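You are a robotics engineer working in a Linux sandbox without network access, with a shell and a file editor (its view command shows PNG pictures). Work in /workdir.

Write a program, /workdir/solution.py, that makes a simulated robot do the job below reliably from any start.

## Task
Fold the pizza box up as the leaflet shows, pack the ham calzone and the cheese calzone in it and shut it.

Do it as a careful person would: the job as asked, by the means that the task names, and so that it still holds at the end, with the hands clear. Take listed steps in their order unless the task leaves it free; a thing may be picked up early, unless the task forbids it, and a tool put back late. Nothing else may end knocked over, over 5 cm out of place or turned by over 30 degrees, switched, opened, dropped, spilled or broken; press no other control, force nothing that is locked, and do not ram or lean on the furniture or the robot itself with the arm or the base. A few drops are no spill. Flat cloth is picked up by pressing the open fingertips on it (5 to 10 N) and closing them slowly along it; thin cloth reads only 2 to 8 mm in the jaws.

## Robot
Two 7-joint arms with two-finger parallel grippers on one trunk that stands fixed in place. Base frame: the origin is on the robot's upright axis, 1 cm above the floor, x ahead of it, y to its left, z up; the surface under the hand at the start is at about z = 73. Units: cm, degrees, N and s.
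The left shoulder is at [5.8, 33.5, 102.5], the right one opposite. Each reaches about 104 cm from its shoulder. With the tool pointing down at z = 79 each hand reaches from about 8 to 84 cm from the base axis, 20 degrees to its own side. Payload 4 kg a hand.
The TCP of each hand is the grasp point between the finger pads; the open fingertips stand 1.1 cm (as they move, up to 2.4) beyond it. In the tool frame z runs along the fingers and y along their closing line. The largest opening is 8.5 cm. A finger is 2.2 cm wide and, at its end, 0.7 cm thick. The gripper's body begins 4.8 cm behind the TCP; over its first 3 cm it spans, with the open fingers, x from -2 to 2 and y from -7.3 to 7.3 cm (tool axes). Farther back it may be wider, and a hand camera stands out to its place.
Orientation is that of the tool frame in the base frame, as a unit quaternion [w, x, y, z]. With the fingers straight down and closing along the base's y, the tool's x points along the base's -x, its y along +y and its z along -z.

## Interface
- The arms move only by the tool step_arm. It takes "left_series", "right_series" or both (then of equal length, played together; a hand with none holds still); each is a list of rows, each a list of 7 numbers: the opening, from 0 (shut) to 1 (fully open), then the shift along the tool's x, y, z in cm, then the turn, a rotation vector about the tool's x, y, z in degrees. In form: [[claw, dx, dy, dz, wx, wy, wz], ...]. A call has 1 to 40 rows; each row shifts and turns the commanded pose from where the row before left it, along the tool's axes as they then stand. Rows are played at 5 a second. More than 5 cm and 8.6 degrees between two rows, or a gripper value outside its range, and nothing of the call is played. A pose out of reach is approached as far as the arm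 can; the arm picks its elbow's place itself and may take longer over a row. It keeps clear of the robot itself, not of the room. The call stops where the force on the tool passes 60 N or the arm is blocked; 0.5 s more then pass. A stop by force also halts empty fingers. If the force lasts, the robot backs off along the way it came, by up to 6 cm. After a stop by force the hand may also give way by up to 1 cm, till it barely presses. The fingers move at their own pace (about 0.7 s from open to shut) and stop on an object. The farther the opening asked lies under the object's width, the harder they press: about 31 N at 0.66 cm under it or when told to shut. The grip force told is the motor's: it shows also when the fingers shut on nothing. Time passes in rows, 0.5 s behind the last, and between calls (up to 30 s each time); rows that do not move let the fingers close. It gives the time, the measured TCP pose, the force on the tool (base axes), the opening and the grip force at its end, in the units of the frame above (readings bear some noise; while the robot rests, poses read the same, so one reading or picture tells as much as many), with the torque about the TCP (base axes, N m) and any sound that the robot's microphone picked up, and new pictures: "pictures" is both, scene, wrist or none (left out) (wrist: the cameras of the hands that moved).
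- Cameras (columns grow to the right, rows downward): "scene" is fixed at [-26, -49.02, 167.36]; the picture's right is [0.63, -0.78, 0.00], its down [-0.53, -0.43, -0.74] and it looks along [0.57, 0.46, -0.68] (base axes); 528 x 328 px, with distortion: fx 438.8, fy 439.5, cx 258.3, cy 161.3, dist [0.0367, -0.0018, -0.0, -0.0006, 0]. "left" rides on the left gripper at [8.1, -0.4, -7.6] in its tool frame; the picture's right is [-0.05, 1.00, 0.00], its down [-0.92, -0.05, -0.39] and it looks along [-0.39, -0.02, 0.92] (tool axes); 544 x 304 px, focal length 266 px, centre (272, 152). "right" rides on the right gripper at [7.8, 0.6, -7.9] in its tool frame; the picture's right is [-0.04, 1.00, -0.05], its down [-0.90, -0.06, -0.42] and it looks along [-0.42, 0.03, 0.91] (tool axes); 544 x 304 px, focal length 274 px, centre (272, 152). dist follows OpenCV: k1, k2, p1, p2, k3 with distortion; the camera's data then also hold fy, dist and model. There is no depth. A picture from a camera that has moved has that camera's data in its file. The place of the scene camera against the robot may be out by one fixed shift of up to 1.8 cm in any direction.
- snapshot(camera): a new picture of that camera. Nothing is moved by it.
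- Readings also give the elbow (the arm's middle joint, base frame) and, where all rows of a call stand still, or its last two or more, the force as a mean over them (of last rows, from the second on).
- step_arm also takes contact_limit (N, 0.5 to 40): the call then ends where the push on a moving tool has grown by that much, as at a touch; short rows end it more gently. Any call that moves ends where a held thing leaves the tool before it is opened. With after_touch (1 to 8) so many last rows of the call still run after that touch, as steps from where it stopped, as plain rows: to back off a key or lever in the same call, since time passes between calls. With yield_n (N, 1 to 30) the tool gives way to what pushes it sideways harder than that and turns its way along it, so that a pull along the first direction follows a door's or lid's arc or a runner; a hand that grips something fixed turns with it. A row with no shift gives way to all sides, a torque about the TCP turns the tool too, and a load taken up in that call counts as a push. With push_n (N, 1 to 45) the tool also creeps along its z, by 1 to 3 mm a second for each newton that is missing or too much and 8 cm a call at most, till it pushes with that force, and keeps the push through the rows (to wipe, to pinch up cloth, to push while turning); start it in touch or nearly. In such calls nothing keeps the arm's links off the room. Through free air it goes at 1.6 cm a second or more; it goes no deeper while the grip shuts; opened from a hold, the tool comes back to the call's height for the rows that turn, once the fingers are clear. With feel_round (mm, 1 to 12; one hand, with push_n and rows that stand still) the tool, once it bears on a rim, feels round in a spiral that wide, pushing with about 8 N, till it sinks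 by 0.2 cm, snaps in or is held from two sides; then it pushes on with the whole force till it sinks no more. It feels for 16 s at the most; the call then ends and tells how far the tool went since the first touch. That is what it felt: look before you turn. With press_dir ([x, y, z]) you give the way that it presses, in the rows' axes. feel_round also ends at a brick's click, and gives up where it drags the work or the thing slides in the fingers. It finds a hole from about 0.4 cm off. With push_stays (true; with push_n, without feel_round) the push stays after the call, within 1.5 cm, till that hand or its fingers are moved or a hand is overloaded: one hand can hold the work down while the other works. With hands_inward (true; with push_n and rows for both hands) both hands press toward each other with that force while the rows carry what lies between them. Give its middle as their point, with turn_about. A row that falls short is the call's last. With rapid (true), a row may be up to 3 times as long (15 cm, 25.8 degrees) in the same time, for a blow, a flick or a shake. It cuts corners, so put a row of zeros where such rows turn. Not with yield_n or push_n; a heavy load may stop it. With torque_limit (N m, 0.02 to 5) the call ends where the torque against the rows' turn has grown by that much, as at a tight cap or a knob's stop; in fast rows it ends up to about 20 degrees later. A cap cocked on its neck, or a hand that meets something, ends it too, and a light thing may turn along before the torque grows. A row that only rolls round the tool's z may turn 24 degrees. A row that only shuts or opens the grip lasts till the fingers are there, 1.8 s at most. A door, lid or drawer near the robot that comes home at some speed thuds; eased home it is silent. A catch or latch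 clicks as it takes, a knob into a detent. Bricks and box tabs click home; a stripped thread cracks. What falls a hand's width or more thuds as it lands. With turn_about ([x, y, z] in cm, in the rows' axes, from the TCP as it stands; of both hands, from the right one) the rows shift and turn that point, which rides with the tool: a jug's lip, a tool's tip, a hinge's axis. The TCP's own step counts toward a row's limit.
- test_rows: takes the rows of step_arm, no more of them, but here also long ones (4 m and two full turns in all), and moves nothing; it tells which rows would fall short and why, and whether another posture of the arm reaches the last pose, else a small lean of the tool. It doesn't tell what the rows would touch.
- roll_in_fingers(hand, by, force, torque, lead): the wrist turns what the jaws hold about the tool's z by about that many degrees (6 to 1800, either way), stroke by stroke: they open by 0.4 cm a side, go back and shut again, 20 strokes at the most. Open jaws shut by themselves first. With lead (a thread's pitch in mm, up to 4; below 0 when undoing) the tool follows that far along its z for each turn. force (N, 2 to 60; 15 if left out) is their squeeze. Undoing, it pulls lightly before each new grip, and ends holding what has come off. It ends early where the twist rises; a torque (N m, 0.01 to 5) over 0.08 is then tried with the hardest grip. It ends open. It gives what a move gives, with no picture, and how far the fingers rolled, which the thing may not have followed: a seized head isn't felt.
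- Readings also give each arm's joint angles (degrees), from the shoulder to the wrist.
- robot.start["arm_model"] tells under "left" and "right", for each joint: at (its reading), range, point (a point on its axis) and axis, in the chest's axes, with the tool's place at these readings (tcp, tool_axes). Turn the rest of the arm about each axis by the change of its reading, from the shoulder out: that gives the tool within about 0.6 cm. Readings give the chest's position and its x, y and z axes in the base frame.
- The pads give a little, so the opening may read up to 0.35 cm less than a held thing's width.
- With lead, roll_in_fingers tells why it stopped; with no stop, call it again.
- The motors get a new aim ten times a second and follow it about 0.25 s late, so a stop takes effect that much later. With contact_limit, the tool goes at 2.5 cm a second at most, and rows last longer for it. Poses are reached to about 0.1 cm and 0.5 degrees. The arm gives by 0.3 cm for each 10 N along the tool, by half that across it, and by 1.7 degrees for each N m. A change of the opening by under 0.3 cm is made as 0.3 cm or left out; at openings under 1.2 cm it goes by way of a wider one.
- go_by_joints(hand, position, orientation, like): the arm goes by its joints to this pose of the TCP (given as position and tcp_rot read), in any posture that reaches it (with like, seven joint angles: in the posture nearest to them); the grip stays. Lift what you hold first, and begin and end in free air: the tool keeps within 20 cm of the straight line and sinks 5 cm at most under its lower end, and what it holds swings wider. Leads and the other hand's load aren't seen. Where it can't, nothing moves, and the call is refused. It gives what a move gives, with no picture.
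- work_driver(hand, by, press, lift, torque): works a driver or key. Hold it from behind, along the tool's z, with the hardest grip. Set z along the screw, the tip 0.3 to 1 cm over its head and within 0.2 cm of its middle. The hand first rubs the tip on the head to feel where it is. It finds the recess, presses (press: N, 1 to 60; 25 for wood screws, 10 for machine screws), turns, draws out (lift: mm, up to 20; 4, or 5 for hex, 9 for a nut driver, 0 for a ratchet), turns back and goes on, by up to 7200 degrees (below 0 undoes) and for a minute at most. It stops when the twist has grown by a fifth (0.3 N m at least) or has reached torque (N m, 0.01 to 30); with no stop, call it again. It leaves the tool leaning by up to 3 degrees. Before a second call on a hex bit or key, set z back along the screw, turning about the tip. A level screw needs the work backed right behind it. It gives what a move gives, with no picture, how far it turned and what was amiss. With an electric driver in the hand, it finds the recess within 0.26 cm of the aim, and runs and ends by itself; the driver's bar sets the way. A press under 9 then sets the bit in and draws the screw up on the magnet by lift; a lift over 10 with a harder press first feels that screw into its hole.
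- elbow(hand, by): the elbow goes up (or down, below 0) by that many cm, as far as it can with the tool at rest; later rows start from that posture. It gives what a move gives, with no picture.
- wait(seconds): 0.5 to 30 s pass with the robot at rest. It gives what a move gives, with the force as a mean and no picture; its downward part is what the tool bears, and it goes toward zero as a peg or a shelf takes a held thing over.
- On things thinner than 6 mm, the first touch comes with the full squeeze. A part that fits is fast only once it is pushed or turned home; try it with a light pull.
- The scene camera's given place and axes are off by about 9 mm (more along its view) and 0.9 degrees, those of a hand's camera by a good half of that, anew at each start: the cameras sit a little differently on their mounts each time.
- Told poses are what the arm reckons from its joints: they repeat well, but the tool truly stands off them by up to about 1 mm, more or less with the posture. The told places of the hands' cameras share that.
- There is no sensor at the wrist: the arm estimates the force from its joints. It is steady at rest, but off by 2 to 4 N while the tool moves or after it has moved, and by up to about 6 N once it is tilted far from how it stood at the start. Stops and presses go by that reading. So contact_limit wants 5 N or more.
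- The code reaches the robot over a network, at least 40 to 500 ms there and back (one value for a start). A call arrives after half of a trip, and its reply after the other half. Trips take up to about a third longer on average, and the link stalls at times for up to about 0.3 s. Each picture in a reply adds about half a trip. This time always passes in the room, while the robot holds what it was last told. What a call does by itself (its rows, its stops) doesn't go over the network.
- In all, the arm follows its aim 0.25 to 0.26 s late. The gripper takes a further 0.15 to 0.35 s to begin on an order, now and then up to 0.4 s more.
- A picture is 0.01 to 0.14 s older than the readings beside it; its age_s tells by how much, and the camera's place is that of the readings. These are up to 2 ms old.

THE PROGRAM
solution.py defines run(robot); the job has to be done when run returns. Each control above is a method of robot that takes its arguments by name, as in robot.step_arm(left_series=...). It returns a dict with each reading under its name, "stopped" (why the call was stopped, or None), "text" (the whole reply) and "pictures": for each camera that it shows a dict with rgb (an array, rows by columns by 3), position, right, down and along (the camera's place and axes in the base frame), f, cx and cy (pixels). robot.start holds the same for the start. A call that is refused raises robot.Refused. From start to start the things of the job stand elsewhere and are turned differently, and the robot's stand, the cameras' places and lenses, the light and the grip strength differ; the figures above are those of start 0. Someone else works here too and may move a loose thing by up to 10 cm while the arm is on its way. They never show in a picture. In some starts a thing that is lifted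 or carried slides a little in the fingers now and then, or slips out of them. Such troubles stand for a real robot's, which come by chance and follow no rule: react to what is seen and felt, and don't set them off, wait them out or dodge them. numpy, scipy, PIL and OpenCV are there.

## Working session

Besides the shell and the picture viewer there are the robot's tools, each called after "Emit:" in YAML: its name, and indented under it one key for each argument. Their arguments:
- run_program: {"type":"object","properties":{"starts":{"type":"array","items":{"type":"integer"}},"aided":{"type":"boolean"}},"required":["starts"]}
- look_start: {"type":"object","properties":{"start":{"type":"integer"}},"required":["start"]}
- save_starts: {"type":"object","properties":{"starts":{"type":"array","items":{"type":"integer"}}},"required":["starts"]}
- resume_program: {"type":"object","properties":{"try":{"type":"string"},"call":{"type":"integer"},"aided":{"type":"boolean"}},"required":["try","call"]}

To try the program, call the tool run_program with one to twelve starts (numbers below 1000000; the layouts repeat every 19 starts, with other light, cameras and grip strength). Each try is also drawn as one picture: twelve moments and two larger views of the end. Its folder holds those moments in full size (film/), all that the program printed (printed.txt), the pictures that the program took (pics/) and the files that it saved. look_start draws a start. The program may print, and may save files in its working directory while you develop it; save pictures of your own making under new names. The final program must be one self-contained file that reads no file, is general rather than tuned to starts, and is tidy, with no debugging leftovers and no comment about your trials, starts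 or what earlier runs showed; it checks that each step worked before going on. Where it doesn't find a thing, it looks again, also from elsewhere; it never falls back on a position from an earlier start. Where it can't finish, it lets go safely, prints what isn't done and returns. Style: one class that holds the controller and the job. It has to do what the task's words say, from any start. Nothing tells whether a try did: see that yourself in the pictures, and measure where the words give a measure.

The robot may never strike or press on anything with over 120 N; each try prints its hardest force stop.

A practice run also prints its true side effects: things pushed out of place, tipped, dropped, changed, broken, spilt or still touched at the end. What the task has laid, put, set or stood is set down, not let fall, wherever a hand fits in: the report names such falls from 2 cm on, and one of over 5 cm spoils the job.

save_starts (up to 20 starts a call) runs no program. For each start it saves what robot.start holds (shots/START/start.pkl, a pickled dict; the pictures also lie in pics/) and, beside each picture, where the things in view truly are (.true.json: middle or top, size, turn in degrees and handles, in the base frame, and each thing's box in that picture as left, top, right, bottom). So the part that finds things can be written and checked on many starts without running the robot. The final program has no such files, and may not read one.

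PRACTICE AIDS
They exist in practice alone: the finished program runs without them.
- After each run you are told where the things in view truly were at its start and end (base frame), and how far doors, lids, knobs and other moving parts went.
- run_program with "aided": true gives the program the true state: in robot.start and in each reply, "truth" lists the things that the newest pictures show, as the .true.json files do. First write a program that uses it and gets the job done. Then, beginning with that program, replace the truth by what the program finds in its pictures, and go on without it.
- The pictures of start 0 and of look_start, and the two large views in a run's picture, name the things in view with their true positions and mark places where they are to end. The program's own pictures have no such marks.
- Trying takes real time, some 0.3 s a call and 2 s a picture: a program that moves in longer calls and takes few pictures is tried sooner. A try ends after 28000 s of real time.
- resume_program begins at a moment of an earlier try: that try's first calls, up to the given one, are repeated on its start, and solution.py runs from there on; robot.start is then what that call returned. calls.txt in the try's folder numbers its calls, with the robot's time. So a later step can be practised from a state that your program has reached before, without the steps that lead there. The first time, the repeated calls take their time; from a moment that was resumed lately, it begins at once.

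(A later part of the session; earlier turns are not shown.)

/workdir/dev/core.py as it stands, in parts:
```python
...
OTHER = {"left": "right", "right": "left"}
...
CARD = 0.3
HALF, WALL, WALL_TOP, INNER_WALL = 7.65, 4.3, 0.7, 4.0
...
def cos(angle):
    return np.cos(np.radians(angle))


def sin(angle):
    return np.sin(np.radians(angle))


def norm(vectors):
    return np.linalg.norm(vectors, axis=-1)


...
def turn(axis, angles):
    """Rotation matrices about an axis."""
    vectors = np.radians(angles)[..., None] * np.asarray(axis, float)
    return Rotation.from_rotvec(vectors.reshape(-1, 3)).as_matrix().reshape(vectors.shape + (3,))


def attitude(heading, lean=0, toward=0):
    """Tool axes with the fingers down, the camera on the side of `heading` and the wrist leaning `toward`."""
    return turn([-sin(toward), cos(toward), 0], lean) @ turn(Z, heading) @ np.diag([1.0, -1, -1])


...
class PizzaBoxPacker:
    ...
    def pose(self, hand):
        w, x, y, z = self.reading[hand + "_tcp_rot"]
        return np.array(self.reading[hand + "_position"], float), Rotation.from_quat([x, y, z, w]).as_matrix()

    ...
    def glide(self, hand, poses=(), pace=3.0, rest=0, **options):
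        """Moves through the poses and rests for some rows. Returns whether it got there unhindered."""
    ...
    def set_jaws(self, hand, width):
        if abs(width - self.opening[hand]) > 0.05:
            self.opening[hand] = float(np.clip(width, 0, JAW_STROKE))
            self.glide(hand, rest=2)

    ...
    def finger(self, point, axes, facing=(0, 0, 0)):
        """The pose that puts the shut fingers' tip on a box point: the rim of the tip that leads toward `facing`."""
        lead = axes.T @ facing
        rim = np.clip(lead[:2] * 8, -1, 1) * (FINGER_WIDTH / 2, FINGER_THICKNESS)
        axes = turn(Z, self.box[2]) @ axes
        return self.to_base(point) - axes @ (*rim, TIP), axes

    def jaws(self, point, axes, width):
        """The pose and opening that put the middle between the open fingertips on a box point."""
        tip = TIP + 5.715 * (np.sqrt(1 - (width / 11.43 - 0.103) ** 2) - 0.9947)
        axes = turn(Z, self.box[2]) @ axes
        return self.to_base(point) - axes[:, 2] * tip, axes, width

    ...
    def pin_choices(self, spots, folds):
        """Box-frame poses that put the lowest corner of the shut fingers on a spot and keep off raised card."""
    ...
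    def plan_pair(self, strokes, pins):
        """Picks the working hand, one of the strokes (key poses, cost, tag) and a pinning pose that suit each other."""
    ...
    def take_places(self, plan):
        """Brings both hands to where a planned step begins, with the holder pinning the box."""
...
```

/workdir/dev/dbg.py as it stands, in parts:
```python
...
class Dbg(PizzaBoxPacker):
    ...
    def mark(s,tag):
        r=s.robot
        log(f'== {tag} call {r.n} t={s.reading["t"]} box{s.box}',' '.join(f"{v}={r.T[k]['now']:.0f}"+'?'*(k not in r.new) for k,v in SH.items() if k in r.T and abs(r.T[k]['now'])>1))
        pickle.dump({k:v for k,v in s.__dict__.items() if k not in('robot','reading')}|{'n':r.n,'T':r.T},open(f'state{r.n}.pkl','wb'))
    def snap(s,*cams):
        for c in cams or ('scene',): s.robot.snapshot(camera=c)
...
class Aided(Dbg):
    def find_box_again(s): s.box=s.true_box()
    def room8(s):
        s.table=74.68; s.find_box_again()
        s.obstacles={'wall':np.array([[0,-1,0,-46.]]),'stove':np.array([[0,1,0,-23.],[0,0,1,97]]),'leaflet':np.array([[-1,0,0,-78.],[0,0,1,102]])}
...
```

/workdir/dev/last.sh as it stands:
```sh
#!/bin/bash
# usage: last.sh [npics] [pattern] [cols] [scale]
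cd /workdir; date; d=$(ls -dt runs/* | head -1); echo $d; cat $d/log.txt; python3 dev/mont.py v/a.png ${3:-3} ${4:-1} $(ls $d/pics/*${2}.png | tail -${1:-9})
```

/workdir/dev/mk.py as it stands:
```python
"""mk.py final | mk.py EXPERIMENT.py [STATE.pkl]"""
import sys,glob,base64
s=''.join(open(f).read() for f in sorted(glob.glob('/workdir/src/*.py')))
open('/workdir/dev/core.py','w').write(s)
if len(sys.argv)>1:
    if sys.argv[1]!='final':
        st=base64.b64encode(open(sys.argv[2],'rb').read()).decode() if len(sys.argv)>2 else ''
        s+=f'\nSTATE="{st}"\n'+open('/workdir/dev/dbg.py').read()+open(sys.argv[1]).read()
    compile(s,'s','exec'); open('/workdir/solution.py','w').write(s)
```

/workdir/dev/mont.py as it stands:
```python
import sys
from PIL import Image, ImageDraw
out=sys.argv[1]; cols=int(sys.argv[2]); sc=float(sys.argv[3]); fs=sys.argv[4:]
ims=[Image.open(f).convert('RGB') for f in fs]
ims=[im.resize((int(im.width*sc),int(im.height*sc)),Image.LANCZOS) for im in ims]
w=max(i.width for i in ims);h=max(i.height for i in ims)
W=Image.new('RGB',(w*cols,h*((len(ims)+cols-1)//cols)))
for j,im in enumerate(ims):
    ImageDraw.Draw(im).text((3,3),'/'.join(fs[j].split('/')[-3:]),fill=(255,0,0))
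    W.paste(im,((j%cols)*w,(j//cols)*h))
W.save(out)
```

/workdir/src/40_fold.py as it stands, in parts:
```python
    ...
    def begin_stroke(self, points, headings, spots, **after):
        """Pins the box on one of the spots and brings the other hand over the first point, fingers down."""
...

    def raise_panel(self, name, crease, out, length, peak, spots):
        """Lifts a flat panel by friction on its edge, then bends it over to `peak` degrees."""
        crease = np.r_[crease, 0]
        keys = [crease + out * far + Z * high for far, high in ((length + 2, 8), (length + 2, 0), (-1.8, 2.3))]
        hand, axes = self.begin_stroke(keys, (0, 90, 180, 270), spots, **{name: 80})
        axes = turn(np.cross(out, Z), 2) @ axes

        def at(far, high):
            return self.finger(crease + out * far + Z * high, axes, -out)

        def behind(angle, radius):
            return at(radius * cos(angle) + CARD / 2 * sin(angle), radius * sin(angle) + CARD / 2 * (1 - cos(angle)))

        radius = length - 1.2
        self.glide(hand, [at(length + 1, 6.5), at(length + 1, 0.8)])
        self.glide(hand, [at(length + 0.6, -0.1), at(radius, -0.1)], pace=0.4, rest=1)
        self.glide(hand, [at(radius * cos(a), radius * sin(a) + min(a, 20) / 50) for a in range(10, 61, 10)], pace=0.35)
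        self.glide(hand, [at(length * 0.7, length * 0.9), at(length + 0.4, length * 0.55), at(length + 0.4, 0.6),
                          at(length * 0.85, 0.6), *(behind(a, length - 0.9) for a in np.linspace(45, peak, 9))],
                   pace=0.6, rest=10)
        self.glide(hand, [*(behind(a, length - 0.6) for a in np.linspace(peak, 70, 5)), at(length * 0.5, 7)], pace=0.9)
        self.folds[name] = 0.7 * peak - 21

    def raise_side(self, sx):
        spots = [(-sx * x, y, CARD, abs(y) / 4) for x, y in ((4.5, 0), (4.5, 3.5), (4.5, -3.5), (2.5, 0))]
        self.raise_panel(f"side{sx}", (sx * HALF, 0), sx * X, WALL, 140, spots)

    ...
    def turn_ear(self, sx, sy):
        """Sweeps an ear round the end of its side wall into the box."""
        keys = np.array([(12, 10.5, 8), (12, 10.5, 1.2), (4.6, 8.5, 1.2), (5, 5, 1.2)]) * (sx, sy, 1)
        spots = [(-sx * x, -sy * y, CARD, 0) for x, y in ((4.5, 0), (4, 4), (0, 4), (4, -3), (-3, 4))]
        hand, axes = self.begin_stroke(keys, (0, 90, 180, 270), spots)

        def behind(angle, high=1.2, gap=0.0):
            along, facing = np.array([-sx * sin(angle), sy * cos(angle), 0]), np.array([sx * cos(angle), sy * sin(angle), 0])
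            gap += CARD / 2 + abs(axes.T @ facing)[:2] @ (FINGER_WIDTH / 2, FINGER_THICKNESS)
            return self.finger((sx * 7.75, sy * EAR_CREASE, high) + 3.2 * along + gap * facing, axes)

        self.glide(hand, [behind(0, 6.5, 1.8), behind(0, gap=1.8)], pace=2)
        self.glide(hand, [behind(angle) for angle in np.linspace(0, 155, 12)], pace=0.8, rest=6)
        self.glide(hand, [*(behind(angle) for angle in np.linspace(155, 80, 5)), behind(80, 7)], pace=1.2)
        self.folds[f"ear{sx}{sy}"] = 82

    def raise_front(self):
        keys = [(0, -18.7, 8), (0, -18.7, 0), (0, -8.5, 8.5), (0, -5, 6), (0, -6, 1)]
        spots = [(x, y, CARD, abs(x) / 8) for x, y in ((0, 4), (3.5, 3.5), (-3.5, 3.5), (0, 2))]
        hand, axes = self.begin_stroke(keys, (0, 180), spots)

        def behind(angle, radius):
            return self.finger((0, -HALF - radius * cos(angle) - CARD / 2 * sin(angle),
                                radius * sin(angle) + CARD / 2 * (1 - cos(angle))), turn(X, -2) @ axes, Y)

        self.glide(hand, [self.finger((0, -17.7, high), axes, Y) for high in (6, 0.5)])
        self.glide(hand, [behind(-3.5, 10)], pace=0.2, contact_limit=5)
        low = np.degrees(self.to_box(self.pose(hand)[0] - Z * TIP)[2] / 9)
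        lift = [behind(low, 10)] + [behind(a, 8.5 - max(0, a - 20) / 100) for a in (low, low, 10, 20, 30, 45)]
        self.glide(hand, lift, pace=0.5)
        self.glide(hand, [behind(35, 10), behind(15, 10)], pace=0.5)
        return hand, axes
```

View /workdir/v/a.png

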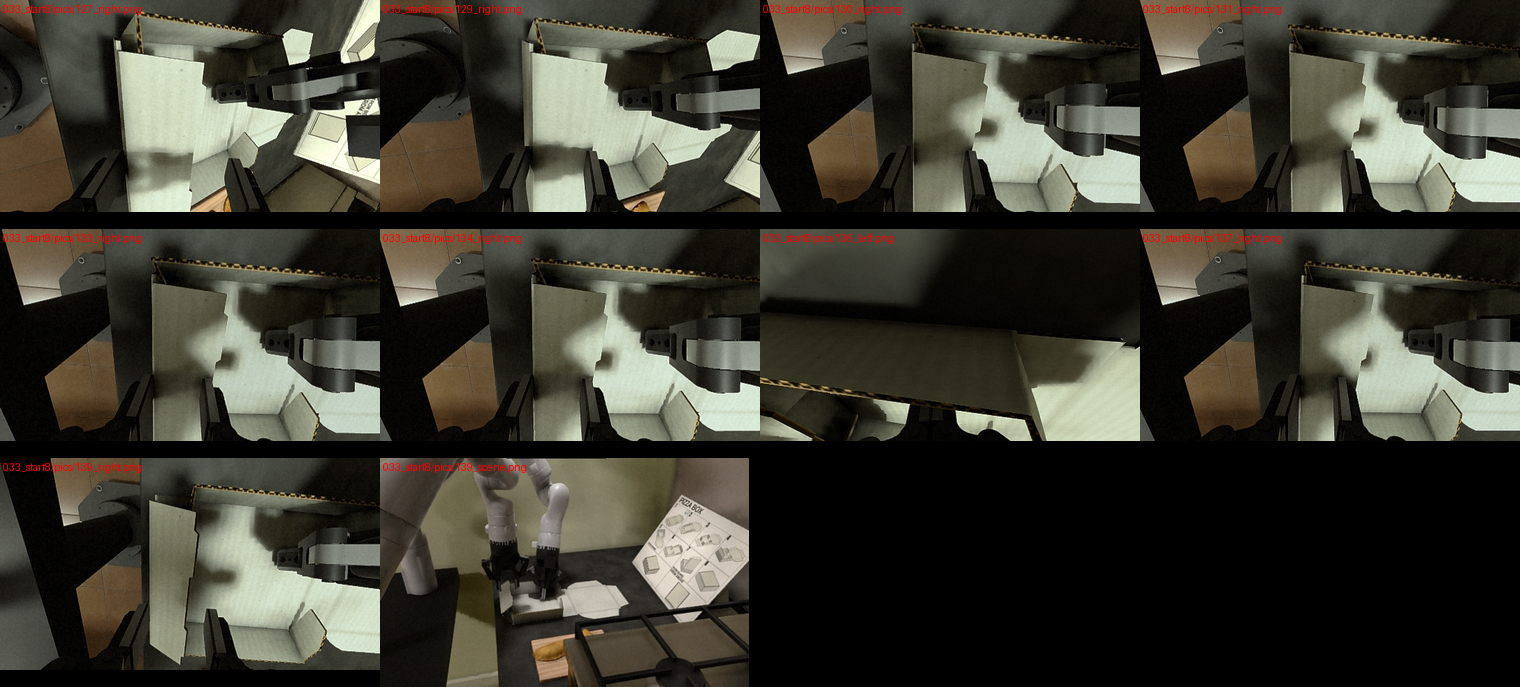

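```bash
cd /workdir
python3 - <<'E'
p='src/40_fold.py'; s=open(p).read()
a=s.index('    def raise_panel('); b=s.index('    def raise_side(')
s=s[:a]+'''    def at_crease(self, crease, out, axes):
        """Two ways to name a pose of the finger's leading rim: by distance and height, or behind a tilted panel."""
        axes = turn(np.cross(out, Z), 2) @ axes

        def at(far, high):
            return self.finger(np.r_[crease, high] + out * far, axes, -out)

        def behind(angle, radius):
            return at(radius * cos(angle) + CARD / 2 * sin(angle), radius * sin(angle) + CARD / 2 * (1 - cos(angle)))

        return at, behind

    def raise_panel(self, name, crease, out, length, peak, spots):
        """Lifts a flat panel by friction on its edge, then bends it over to `peak` degrees."""
        keys = [np.r_[crease, high] + out * far for far, high in ((length + 2, 8), (length + 2, 0), (-2, 1.5))]
        heading = np.degrees(np.arctan2(out[1], out[0]))
        hand, axes = self.begin_stroke(keys, (heading, heading + 180), spots, **{name: 80})
        at, behind = self.at_crease(crease, out, axes)
        radius = length - 1.2
        self.glide(hand, [at(length + 1, 6.5), at(length + 1, 0.8)])
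        self.glide(hand, [at(length + 0.6, -0.1), at(radius, -0.1)], pace=0.4, rest=1)
        self.glide(hand, [at(radius * cos(a), radius * sin(a) + min(a, 20) / 50) for a in range(10, 61, 10)], pace=0.35)
        self.glide(hand, [at(length * 0.7, length * 0.9), at(length + 0.4, length * 0.55), at(length + 0.4, 0.6),
                          at(length * 0.85, 0.6), *(behind(a, length - 0.9) for a in np.linspace(45, peak, 9))],
                   pace=0.6, rest=10)
        self.glide(hand, [*(behind(a, length - 0.6) for a in np.linspace(peak, 70, 5)), at(length * 0.5, 7)], pace=0.9)
        self.folds[name] = 86

'''+s[b:]
s=s.replace("WALL, 140, spots","WALL, 168, spots")
s=s.replace("[behind(0, 6.5, 1.8), behind(0, gap=1.8)]","[behind(-30, 6.5, 1.5), behind(-30, gap=1.5)]").replace("np.linspace(0, 155, 12)","np.linspace(-30, 155, 13)").replace("[(12, 10.5, 8), (12, 10.5, 1.2),","[(12, 9, 8), (12, 9, 1.2),")
s=s[:s.index('    def raise_front(')]+'''    def raise_front(self):
        """Creases the inner wall while the front lies flat, then stands the front wall up."""
        keys = [(0, -18.7, 8), (0, -18.7, 0), (0, -9.5, 4)]
        spots = [(x, y, CARD, abs(x) / 8) for x, y in ((0, 3.5), (3, 3), (-3, 3), (0, 1))]
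        hand, axes = self.begin_stroke(keys, (90, 270), spots)
        at, behind = self.at_crease((0, -HALF - WALL - WALL_TOP), -Y, axes)
        self.glide(hand, [at(5, 6), at(5, 0.5)])
        self.glide(hand, [at(4.8, -0.35), at(3.4, -0.35)], pace=0.4, rest=1)
        self.glide(hand, [at(3.3, 1.3), at(1.4, 1.3)], pace=0.4)
        self.follow_holder()
        self.glide(hand, [at(1.5, 2.0), at(1.3, 3.0)], pace=0.3)
        self.glide(hand, [at(4.3, 2.2), at(4.3, 0.6)], pace=0.8)
        self.follow_holder()
        self.glide(hand, [at(3, 0.6), *(behind(a, 3.2) for a in np.linspace(45, 185, 9))], pace=0.6, rest=8)
        self.glide(hand, [*(behind(a, 3.4) for a in (150, 120, 90, 70)), at(1.4, 0.8)], pace=0.8)

        at, behind = self.at_crease((0, -HALF), -Y, axes)
        self.glide(hand, [at(5.75, -0.1), at(3.8, -0.1)], pace=0.4, rest=1)
        self.glide(hand, [behind(a, 3.85) for a in range(10, 51, 10)], pace=0.35)
        self.glide(hand, [behind(a, 4) for a in (60, 70, 80, 90)], pace=0.4, rest=5)
        self.glide(hand, [behind(70, 4.3), behind(50, 4.3), at(5.4, 3.5), at(5.4, 9)], pace=0.9)
        self.folds.update(front=45, top=7, inner=95)

    def follow_holder(self):
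        """The pinned box goes along where the holding hand gives way."""
        place, axes = self.pose(self.pinning)
        self.box[:2] += (place - self.aim[self.pinning][0])[:2]
        self.aim[self.pinning] = place, axes

    def astride(self, outer, inner, heading):
        """The pose and opening that put the two fingertips on these (y, z) points of the box's middle plane."""
        span, middle = np.subtract(inner, outer), np.add(inner, outer) / 2
        return self.jaws((0, *middle), turn(X, np.degrees(np.arctan2(span[1], span[0]))) @ attitude(heading), norm(span))

    def roll_inner_wall(self):
        keys = ((-13, 9), (-5.8, 12.4)), ((-13, 2.8), (-5.8, 6.2)), ((-8.5, 4), (-2.5, 4)), ((-8, 1), (-7, 1))
        spots = [(x, y, CARD, abs(x) / 8) for x, y in ((0, 3.5), (3, 3), (-3, 3), (0, 1.5))]
        strokes = [([self.astride(*key, heading)[:2] for key in keys], 0, heading) for heading in (0, 180)]
        plan = self.plan_pair(strokes, self.pin_choices(spots, [self.folds]))
        self.take_places(plan)
        self.find_box_again()
        self.set_jaws(plan.hand, 8)
        return plan.hand, plan.tag
'''
open(p,'w').write(s)
E
cat > /tmp/e.py <<'E'
def main(robot):
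    s=Aided(robot); s.room8()
    for sx in(-1,1): s.raise_side(sx); s.mark('side')
    for sx,sy in ((1,-1),(1,1),(-1,1),(-1,-1)): s.turn_ear(sx,sy); s.mark('ear')
    s.snap('scene','left','right'); s.robot.loud=True
    s.raise_front(); s.snap(); s.mark('front'); s.robot.loud=False
    s.h,s.hd=h,hd=s.roll_inner_wall(); s.mark('hover'); s.robot.loud=True
    G=lambda *k,**o:s.glide(h,[s.astride(*k,hd)],pace=o.pop('pace',.4),**o)
    G((-13,2.8),(-5.8,6.2),pace=2); G((-8.6,3.6),(-2.5,6.8),pictures='wrist'); G((-8.6,3.6),(-5.2,5.6))
    for f in (10,30,50,70):
        i=(-8.5+3.3*cos(f)+.5*sin(f),5.2-3.3*sin(f)-.4*sin(f)); z=min(3.6,i[1]); G((-7.85-.2*z,z),i,pictures='wrist')
    s.mark('70'); G((-7.85,1.5),(-6.8,1.5),pictures='wrist')
    s.set_jaws(h,0); s.mark('pinch'); s.snap(OTHER[h]); s.glide(h,[s.jaws((0,-7.3,0.7),attitude(hd),0)],pace=.2,pictures='wrist');  s.set_jaws(h,4); s.glide(h,[s.jaws((0,-7.3,8),attitude(hd),4)],pictures='both'); s.mark('roll')
E
python3 dev/mk.py /tmp/e.py
```

```text
(no output)
```

Emit:
run_program:
  starts: [8]
  aided: true

```text
start 8: the program ran to its end; ended at 366 s after 222 calls; force stops 0; side effects: pizza box is still touched; picture: runs/034_start8/film.png
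truly, at the start (base frame, cm): pizza box middle [40.5, 12.3, 74.8], turned -89.0 degrees; ham calzone middle [53.9, -9.2, 77.0], turned 110.0 degrees; pizza box inside top [40.7, 12.3, 75.0], turned -89.0 degrees; cheese calzone middle [43.9, -10.2, 77.0], turned -165.0 degrees; baking board middle [49.1, -10.7, 75.2], turned -89.0 degrees; pizza box left back ear middle [50.2, 22.2, 74.8], turned to 0.0 degrees (shut 90.0, open 0.0); pizza box back wall middle [50.4, 12.4, 74.8], turned to -0.0 degrees (shut 90.0, open 0.0); pizza box left lid wing middle [59.8, 21.4, 74.8], turned to 0.0 degrees (shut 90.0, open 0.0); pizza box left side middle [40.4, 22.1, 74.8], turned to 0.0 degrees (shut 90.0, open 0.0); pizza box lid middle [59.7, 12.6, 74.8], turned to -0.0 degrees (shut 90.0, open 0.0); pizza box right back ear middle [50.4, 2.7, 74.8], turned to 0.0 degrees (shut 90.0, open 0.0); pizza box right lid wing middle [60.1, 3.7, 74.8], turned to 0.0 degrees (shut 90.0, open 0.0); pizza box lid flap middle [68.5, 12.7, 74.8], turned to 0.0 degrees (shut 90.0, open 0.0); pizza box right side middle [40.7, 2.5, 74.8], turned to 0.0 degrees (shut 90.0, open 0.0); pizza box left front ear middle [30.4, 22.0, 74.8], turned to -0.0 degrees (shut 90.0, open 0.0); pizza box front wall middle [30.7, 12.2, 74.8], turned to -0.0 degrees (shut 90.0, open 0.0)
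truly, at the end (base frame, cm): pizza box middle [41.7, 12.7, 74.8], turned -89.0 degrees; ham calzone middle [53.9, -9.2, 77.0], turned 110.0 degrees; pizza box inside top [41.9, 12.7, 75.0], turned -89.0 degrees; cheese calzone middle [43.9, -10.2, 77.0], turned -165.0 degrees; pizza box inner wall middle [33.3, 12.6, 79.4], turned to 86.5 degrees (shut 90.0, open 0.0); pizza box left back ear middle [49.3, 18.1, 77.1], turned to 82.1 degrees (shut 90.0, open 0.0); pizza box back wall middle [51.6, 12.8, 74.8], turned to 0.0 degrees (shut 90.0, open 0.0); pizza box wall top middle [31.3, 12.6, 78.6], turned to 26.9 degrees (shut 90.0, open 0.0); pizza box left side middle [41.6, 20.5, 77.0], turned to 87.6 degrees (shut 90.0, open 0.0); pizza box front wall middle [32.7, 12.6, 76.5], turned to 51.9 degrees (shut 90.0, open 0.0); pizza box left front ear middle [34.1, 17.7, 77.1], turned to 85.3 degrees (shut 90.0, open 0.0); pizza box right side middle [41.8, 2.9, 74.8], turned to 0.1 degrees (shut 90.0, open 0.0); pizza box right back ear middle [51.6, 3.0, 74.8], turned to 0.1 degrees (shut 90.0, open 0.0); pizza box right front ear middle [31.8, 2.8, 74.8], turned to 0.0 degrees (shut 90.0, open 0.0); pizza box lid middle [60.9, 12.9, 74.8], turned to -0.0 degrees (shut 90.0, open 0.0); pizza box left lid wing middle [61.0, 21.8, 74.8], turned to 0.0 degrees (shut 90.0, open 0.0)
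truly, parts that move: pizza box left back ear turns from 90 (shut) to 0 (open) degrees: 0 at the start, -73.6 to 152.4 on the way, 82.1 at the end; pizza box back wall turns from 90 (shut) to 0 (open) degrees: -0 at the start, -0 to -0 on the way, 0 at the end; pizza box left lid wing turns from 90 (shut) to 0 (open) degrees: 0 at the start, 0 to 0 on the way, 0 at the end; pizza box left side turns from 90 (shut) to 0 (open) degrees: 0 at the start, 0 to 159.3 on the way, 87.6 at the end; pizza box lid turns from 90 (shut) to 0 (open) degrees: -0 at the start, -0 to -0 on the way, -0 at the end; pizza box right back ear turns from 90 (shut) to 0 (open) degrees: 0 at the start, 0 to 0.1 on the way, 0.1 at the end; pizza box right lid wing turns from 90 (shut) to 0 (open) degrees: 0 at the start, 0 to 0 on the way, 0 at the end; pizza box lid flap turns from 90 (shut) to 0 (open) degrees: 0 at the start, 0 to 0 on the way, 0 at the end
```

```bash
cd /workdir && dev/last.sh 10 "" 4 0.7
```

```text
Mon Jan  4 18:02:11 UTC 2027
runs/034_start8
== side call 12 t=45.5 box[ 40.6  12.4 -89.3] LS=87 LFE=-37 LBE=-37
== side call 25 t=84.7 box[ 40.6  12.5 -88.9] LS=87 LFE=-37 LBE=-37
REFUSED go_by_joints it found no way there; nothing moved
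REFUSED go_by_joints it found no way there; nothing moved
REFUSED go_by_joints it found no way there; nothing moved
REFUSED go_by_joints it found no way there; nothing moved
REFUSED go_by_joints it found no way there; nothing moved
REFUSED go_by_joints it found no way there; nothing moved
REFUSED go_by_joints it found no way there; nothing moved
REFUSED go_by_joints it found no way there; nothing moved
REFUSED go_by_joints it found no way there; nothing moved
REFUSED go_by_joints it found no way there; nothing moved
REFUSED go_by_joints it found no way there; nothing moved
REFUSED go_by_joints it found no way there; nothing moved
REFUSED go_by_joints it found no way there; nothing moved
REFUSED go_by_joints it found no way there; nothing moved
REFUSED go_by_joints it found no way there; nothing moved
REFUSED go_by_joints it found no way there; nothing moved
REFUSED go_by_joints it found no way there; nothing moved
REFUSED go_by_joints it found no way there; nothing moved
REFUSED go_by_joints it found no way there; nothing moved
REFUSED go_by_joints it found no way there; nothing moved
REFUSED go_by_joints it found no way there; nothing moved
REFUSED go_by_joints it found no way there; nothing moved
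REFUSED go_by_joints it found no way there; nothing moved
REFUSED go_by_joints it found no way there; nothing moved
REFUSED go_by_joints it found no way there; nothing moved
REFUSED go_by_joints it found no way there; nothing moved
REFUSED go_by_joints it found no way there; nothing moved
REFUSED go_by_joints it found no way there; nothing moved
REFUSED go_by_joints it found no way there; nothing moved
REFUSED go_by_joints it found no way there; nothing moved
REFUSED go_by_joints it found no way there; nothing moved
REFUSED go_by_joints it found no way there; nothing moved
REFUSED go_by_joints it found no way there; nothing moved
REFUSED go_by_joints it found no way there; nothing moved
REFUSED go_by_joints it found no way there; nothing moved
REFUSED go_by_joints it found no way there; nothing moved
REFUSED go_by_joints it found no way there; nothing moved
REFUSED go_by_joints it found no way there; nothing moved
REFUSED go_by_joints it found no way there; nothing moved
REFUSED go_by_joints it found no way there; nothing moved
REFUSED go_by_joints it found no way there; nothing moved
REFUSED go_by_joints it found no way there; nothing moved
REFUSED go_by_joints it found no way there; nothing moved
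REFUSED go_by_joints it found no way there; nothing moved
REFUSED go_by_joints it found no way there; nothing moved
REFUSED go_by_joints it found no way there; nothing moved
REFUSED go_by_joints it found no way there; nothing moved
REFUSED go_by_joints it found no way there; nothing moved
REFUSED go_by_joints it found no way there; nothing moved
REFUSED go_by_joints it found no way there; nothing moved
REFUSED go_by_joints it found no way there; nothing moved
REFUSED go_by_joints it found no way there; nothing moved
REFUSED go_by_joints it found no way there; nothing moved
REFUSED go_by_joints it found no way there; nothing moved
REFUSED go_by_joints it found no way there; nothing moved
REFUSED go_by_joints it found no way there; nothing moved
REFUSED go_by_joints it found no way there; nothing moved
REFUSED go_by_joints it found no way there; nothing moved
REFUSED go_by_joints it found no way there; nothing moved
REFUSED go_by_joints it found no way there; nothing moved
REFUSED go_by_joints it found no way there; nothing moved
REFUSED go_by_joints it found no way there; nothing moved
REFUSED go_by_joints it found no way there; nothing moved
REFUSED go_by_joints it found no way there; nothing moved
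REFUSED go_by_joints it found no way there; nothing moved
REFUSED go_by_joints it found no way there; nothing moved
REFUSED go_by_joints it found no way there; nothing moved
REFUSED go_by_joints it found no way there; nothing moved
REFUSED go_by_joints it found no way there; nothing moved
REFUSED go_by_joints it found no way there; nothing moved
== ear call 79 t=195.6 box[ 40.7  12.6 -88.9] LS=87 LFE=-37 LBE=-37
== ear call 89 t=218.0 box[ 40.8  12.6 -88.9] LS=87 LFE=-37 LBE=-37
== ear call 98 t=239.6 box[ 40.9  12.6 -88.9] LS=82 LFE=-37 LBE=82
== ear call 109 t=269.1 box[ 41.   12.8 -88.3] LS=83 LFE=83 LBE=82
113 step t=270.7 r[4.  3.2 0.4] F[-3  2  2] #  
114 step t=271.9 r[4.  3.  7.6] F[-1  1  0] #  
115 go_b t=275.0 r[14.2 12.6 11.6] F[-1  1 -2] #  
116 go_b t=278.5 l[-0.   0.4  8.4] F[0 0 0] #  
117 step t=279.7 l[-0.   0.3  1.2] F[2 0 0] #  
118 step t=281.9 l[-0.   0.4  0.3] F[-6 -8 43] #  
119 go_b t=283.9 r[22.8 -1.2 23.7] F[ 0 -1 -1] pin[0. 0. 0.] #  
120 go_b t=291.9 r[  0.  -18.7   8. ] F[ 0  1 -1] #  
121 step t=293.8 r[  0.  -18.7   0.5] F[-1  0 -1] #  
122 step t=296.0 r[  0.1 -17.9  -0.4] F[ -2 -10   1] #  
123 step t=298.6 r[  0.  -16.7   1.4] F[  2 -21   6] pin[0.2 0.7 0. ] # WT=11 IW=12 piz[ 41.9  12.8  74.8 -89.    0. ] 
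124 step t=300.8 r[ -0.  -15.2   3.1] F[-2 -4  1] pin[0. 0. 0.] # FW=2 WT=12 IW=54 
125 step t=302.7 r[  0.  -17.9   0.5] F[-2  1  0] # WT=1 IW=25 
126 step t=309.6 r[ -0.1 -10.5   0.6] F[ 2 -3 11] # FW=-0 WT=26 IW=154 
127 step t=313.9 r[ -0.  -15.    0.9] F[ 0  1 -2] # WT=11 IW=86 
128 step t=316.3 r[  0.  -13.7  -0.1] F[  1 -13   3] # IW=88 
129 step t=319.1 r[ -0.2 -11.7   3.2] F[ 0 -5  2] # FW=52 WT=13 IW=86 
130 step t=322.4 r[-0.  -9.   4.2] F[-3 -1  1] # LFE=89 FW=86 WT=11 
131 step t=325.8 r[  0.  -14.1   9.1] F[-1  0 -1] # LFE=83 FW=43 
132 snap t=None #  
== front call 132 t=325.8 box[ 41.8  12.7 -88.3] LS=82 LFE=83 LBE=82 FW=43 WT=11 IW=86
== hover call 139 t=344.1 box[ 41.6  12.8 -89.1] LS=82 LFE=82 LBE=82 FW=43 WT=11 IW=86
140 step t=345.5 r[ 0.  -9.5  4.6] F[ 0  1 -1] w8.04 g0 #  
141 step t=348.6 r[-0.  -5.7  5.3] F[ 0 -2 -1] w7.04 g1 # LFE=86 FW=73 
142 step t=350.8 r[ 0.  -7.   4.6] F[-1 -1 -2] w3.96 g1 # FW=74 
143 step t=353.1 r[-0.1 -6.9  4.1] F[-1  1  2] w3.52 g0 # FW=77 IW=99 
144 step t=355.0 r[-0.  -6.7  3.5] F[-1  3  1] w3.12 g0 # LS=87 LFE=89 FW=83 WT=13 IW=114 {'stopped': 'stopped in row 3 (right hand): the held thing left the tool; the commanded pose is now the measured one'}
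145 step t=356.2 r[-0.  -7.1  2.5] F[0 3 2] w2.36 g1 # LS=89 FW=90 WT=16 IW=134 
146 step t=358.1 r[-0.  -7.   2.2] F[0 8 5] w1.52 g10 # WT=27 
== 70 call 146 t=358.1 box[ 41.6  12.8 -89.1] LS=90 LFE=90 LBE=82 FW=91 WT=27 IW=134
147 step t=359.4 r[-0.  -7.   2.1] F[1 4 8] w1.44 g14 # WT=33 IW=132 
148 step t=360.6 r[-0.  -7.1  2. ] F[0 3 7] w1.2 g30 # WT=41 IW=130 
== pinch call 148 t=360.6 box[ 41.6  12.8 -89.1] LS=90 LFE=90 LBE=82 FW=91 WT=41 IW=130
149 snap t=None #  
150 step t=362.3 r[-0.  -7.3  1.8] F[ 5 -1 20] w0.92 g30 # WT=56 IW=124 
151 step t=364.6 r[-0.  -7.3  2. ] F[ 0  1 -1] w4.0 g0 # FW=87 WT=35 IW=113 
152 step t=365.8 r[ 0.  -7.4  8. ] F[ 0  1 -1] w4.0 g0 # LS=88 LFE=85 FW=52 WT=27 IW=86 
== roll call 152 t=365.8 box[ 41.6  12.8 -89.1] LS=88 LFE=85 LBE=82 FW=52 WT=27 IW=86
```

View /workdir/v/a.png

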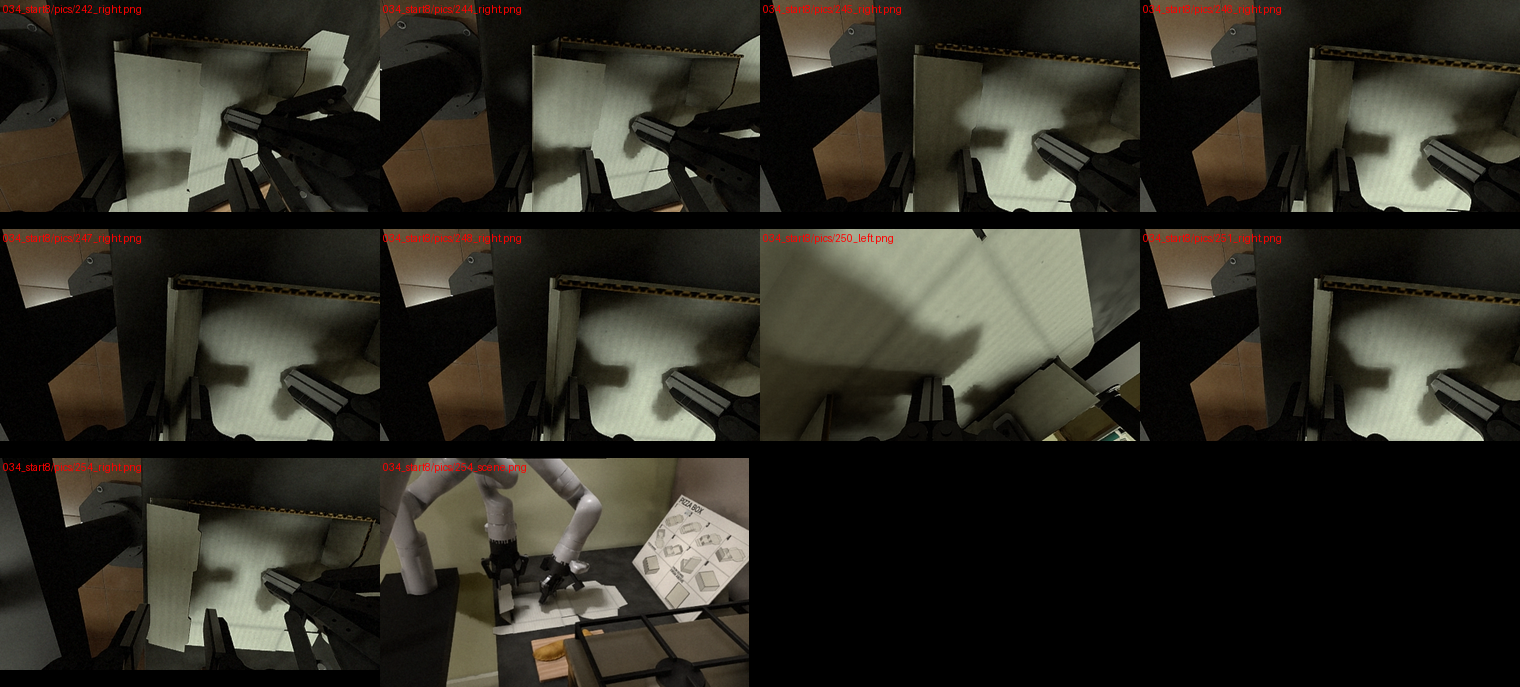

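```bash
cd /workdir && grep -v REFUSED runs/034_start8/all.txt | sed -n 1,34p | cut -c1-200; sed -n 208,222p runs/034_start8/calls.txt; sed -n 26,31p runs/034_start8/calls.txt
```

```text
1 step t=2.0 l[-7.5 10.1 27.6] F[0 0 0] # piz[ 40.5  12.3  74.8 -89.    0. ] ham[ 53.9  -9.2  77.  110.    0. ] che[  43.9  -10.2   77.  -165.     0. ] 
2 step t=3.7 r[33.5  9.1 24.4] F[0 0 0] #  
3 go_b t=9.3 r[3.4 0.3 8.9] F[ 0  1 -1] #  
4 step t=10.6 r[3.4 0.3 1.6] F[ 0  3 -1] #  
5 step t=12.8 r[3.4 0.4 0.6] F[10 -6 43] #  
6 go_b t=24.9 l[-14.   -0.1   8. ] F[0 1 0] #  
7 step t=26.2 l[-14.1  -0.1   0.9] F[0 0 0] #  
8 step t=28.6 l[-13.1  -0.    0.1] F[-22   1   6] #  
9 step t=32.0 l[-11.1  -0.    3.7] F[-18  -2  17] # LS=58 
10 step t=40.6 l[-5.7 -0.1  1.5] F[-7 -2 12] # LS=159 LFE=-73 LBE=-73 
11 step t=41.5 l[-5.7 -0.1  1.4] F[-7 -2 11] #  
12 step t=45.5 l[-10.9   0.    6.9] F[ 0  1 -1] # LS=87 LFE=-37 LBE=-37 
== side call 12 t=45.5 box[ 40.6  12.4 -89.3] LS=87 LFE=-37 LBE=-37
13 step t=46.9 r[3.5 0.2 0.8] F[-1  1  1] #  
14 step t=48.0 r[3.4 0.2 8.4] F[-1  3 -1] #  
15 go_b t=51.2 l[-12.4  13.6  11.6] F[ 1  1 -1] #  
16 go_b t=55.1 r[-3.6  0.6  8.9] F[ 0  1 -2] #  
17 step t=56.2 r[-3.5  0.6  1.7] F[-1  1 -1] #  
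18 step t=58.4 r[-3.5  0.6  0.6] F[ 13 -10  42] #  
19 go_b t=64.1 l[14.  -0.1  8. ] F[0 0 0] # piz[ 40.6  12.5  74.8 -89.    0. ] 
20 step t=66.1 l[14.   0.   0.8] F[0 1 1] #  
21 step t=68.4 l[12.6  0.   0.1] F[12  1  0] pin[-0.5  0.2 -0. ] # piz[ 40.8  12.9  74.8 -89.    0. ] 
22 step t=71.8 l[10.3 -0.   3.1] F[ 1  0 -1] #  
23 step t=80.4 l[ 5.4 -0.   1. ] F[1 1 1] #  
24 step t=81.4 l[ 5.4 -0.   1. ] F[1 1 1] #  
25 step t=84.7 l[10.9  0.   7.1] F[ 0  0 -1] #  
== side call 25 t=84.7 box[ 40.6  12.5 -88.9] LS=87 LFE=-37 LBE=-37
26 step t=86.1 r[-3.6  0.6  0.7] F[-3  0  5] # piz[ 40.7  12.7  74.8 -89.    0. ] 
27 step t=87.3 r[-3.3  0.6  7.8] F[ 0 -1 -1] #  
28 go_b t=90.0 r[ 9.7 -8.8 12.8] F[ 0 -1 -1] #  
29 go_b t=91.5 r[ 15.4 -12.9  17.9] F[-1  0 -2] #  
30 go_b t=92.7 r[ 15.4 -12.9  22.9] F[-1  0  0] #  
31 go_b t=94.0 r[ 15.4 -12.9  27.8] F[-1  0 -2] #  
32 go_b t=95.5 r[ 21.1 -17.1  27.8] F[-2  0 -2] #  
26 86.1 s step_arm
27 87.3 s step_arm
28 90.0 s go_by_joints
29 91.5 s go_by_joints
30 92.7 s go_by_joints
31 94.0 s go_by_joints
```

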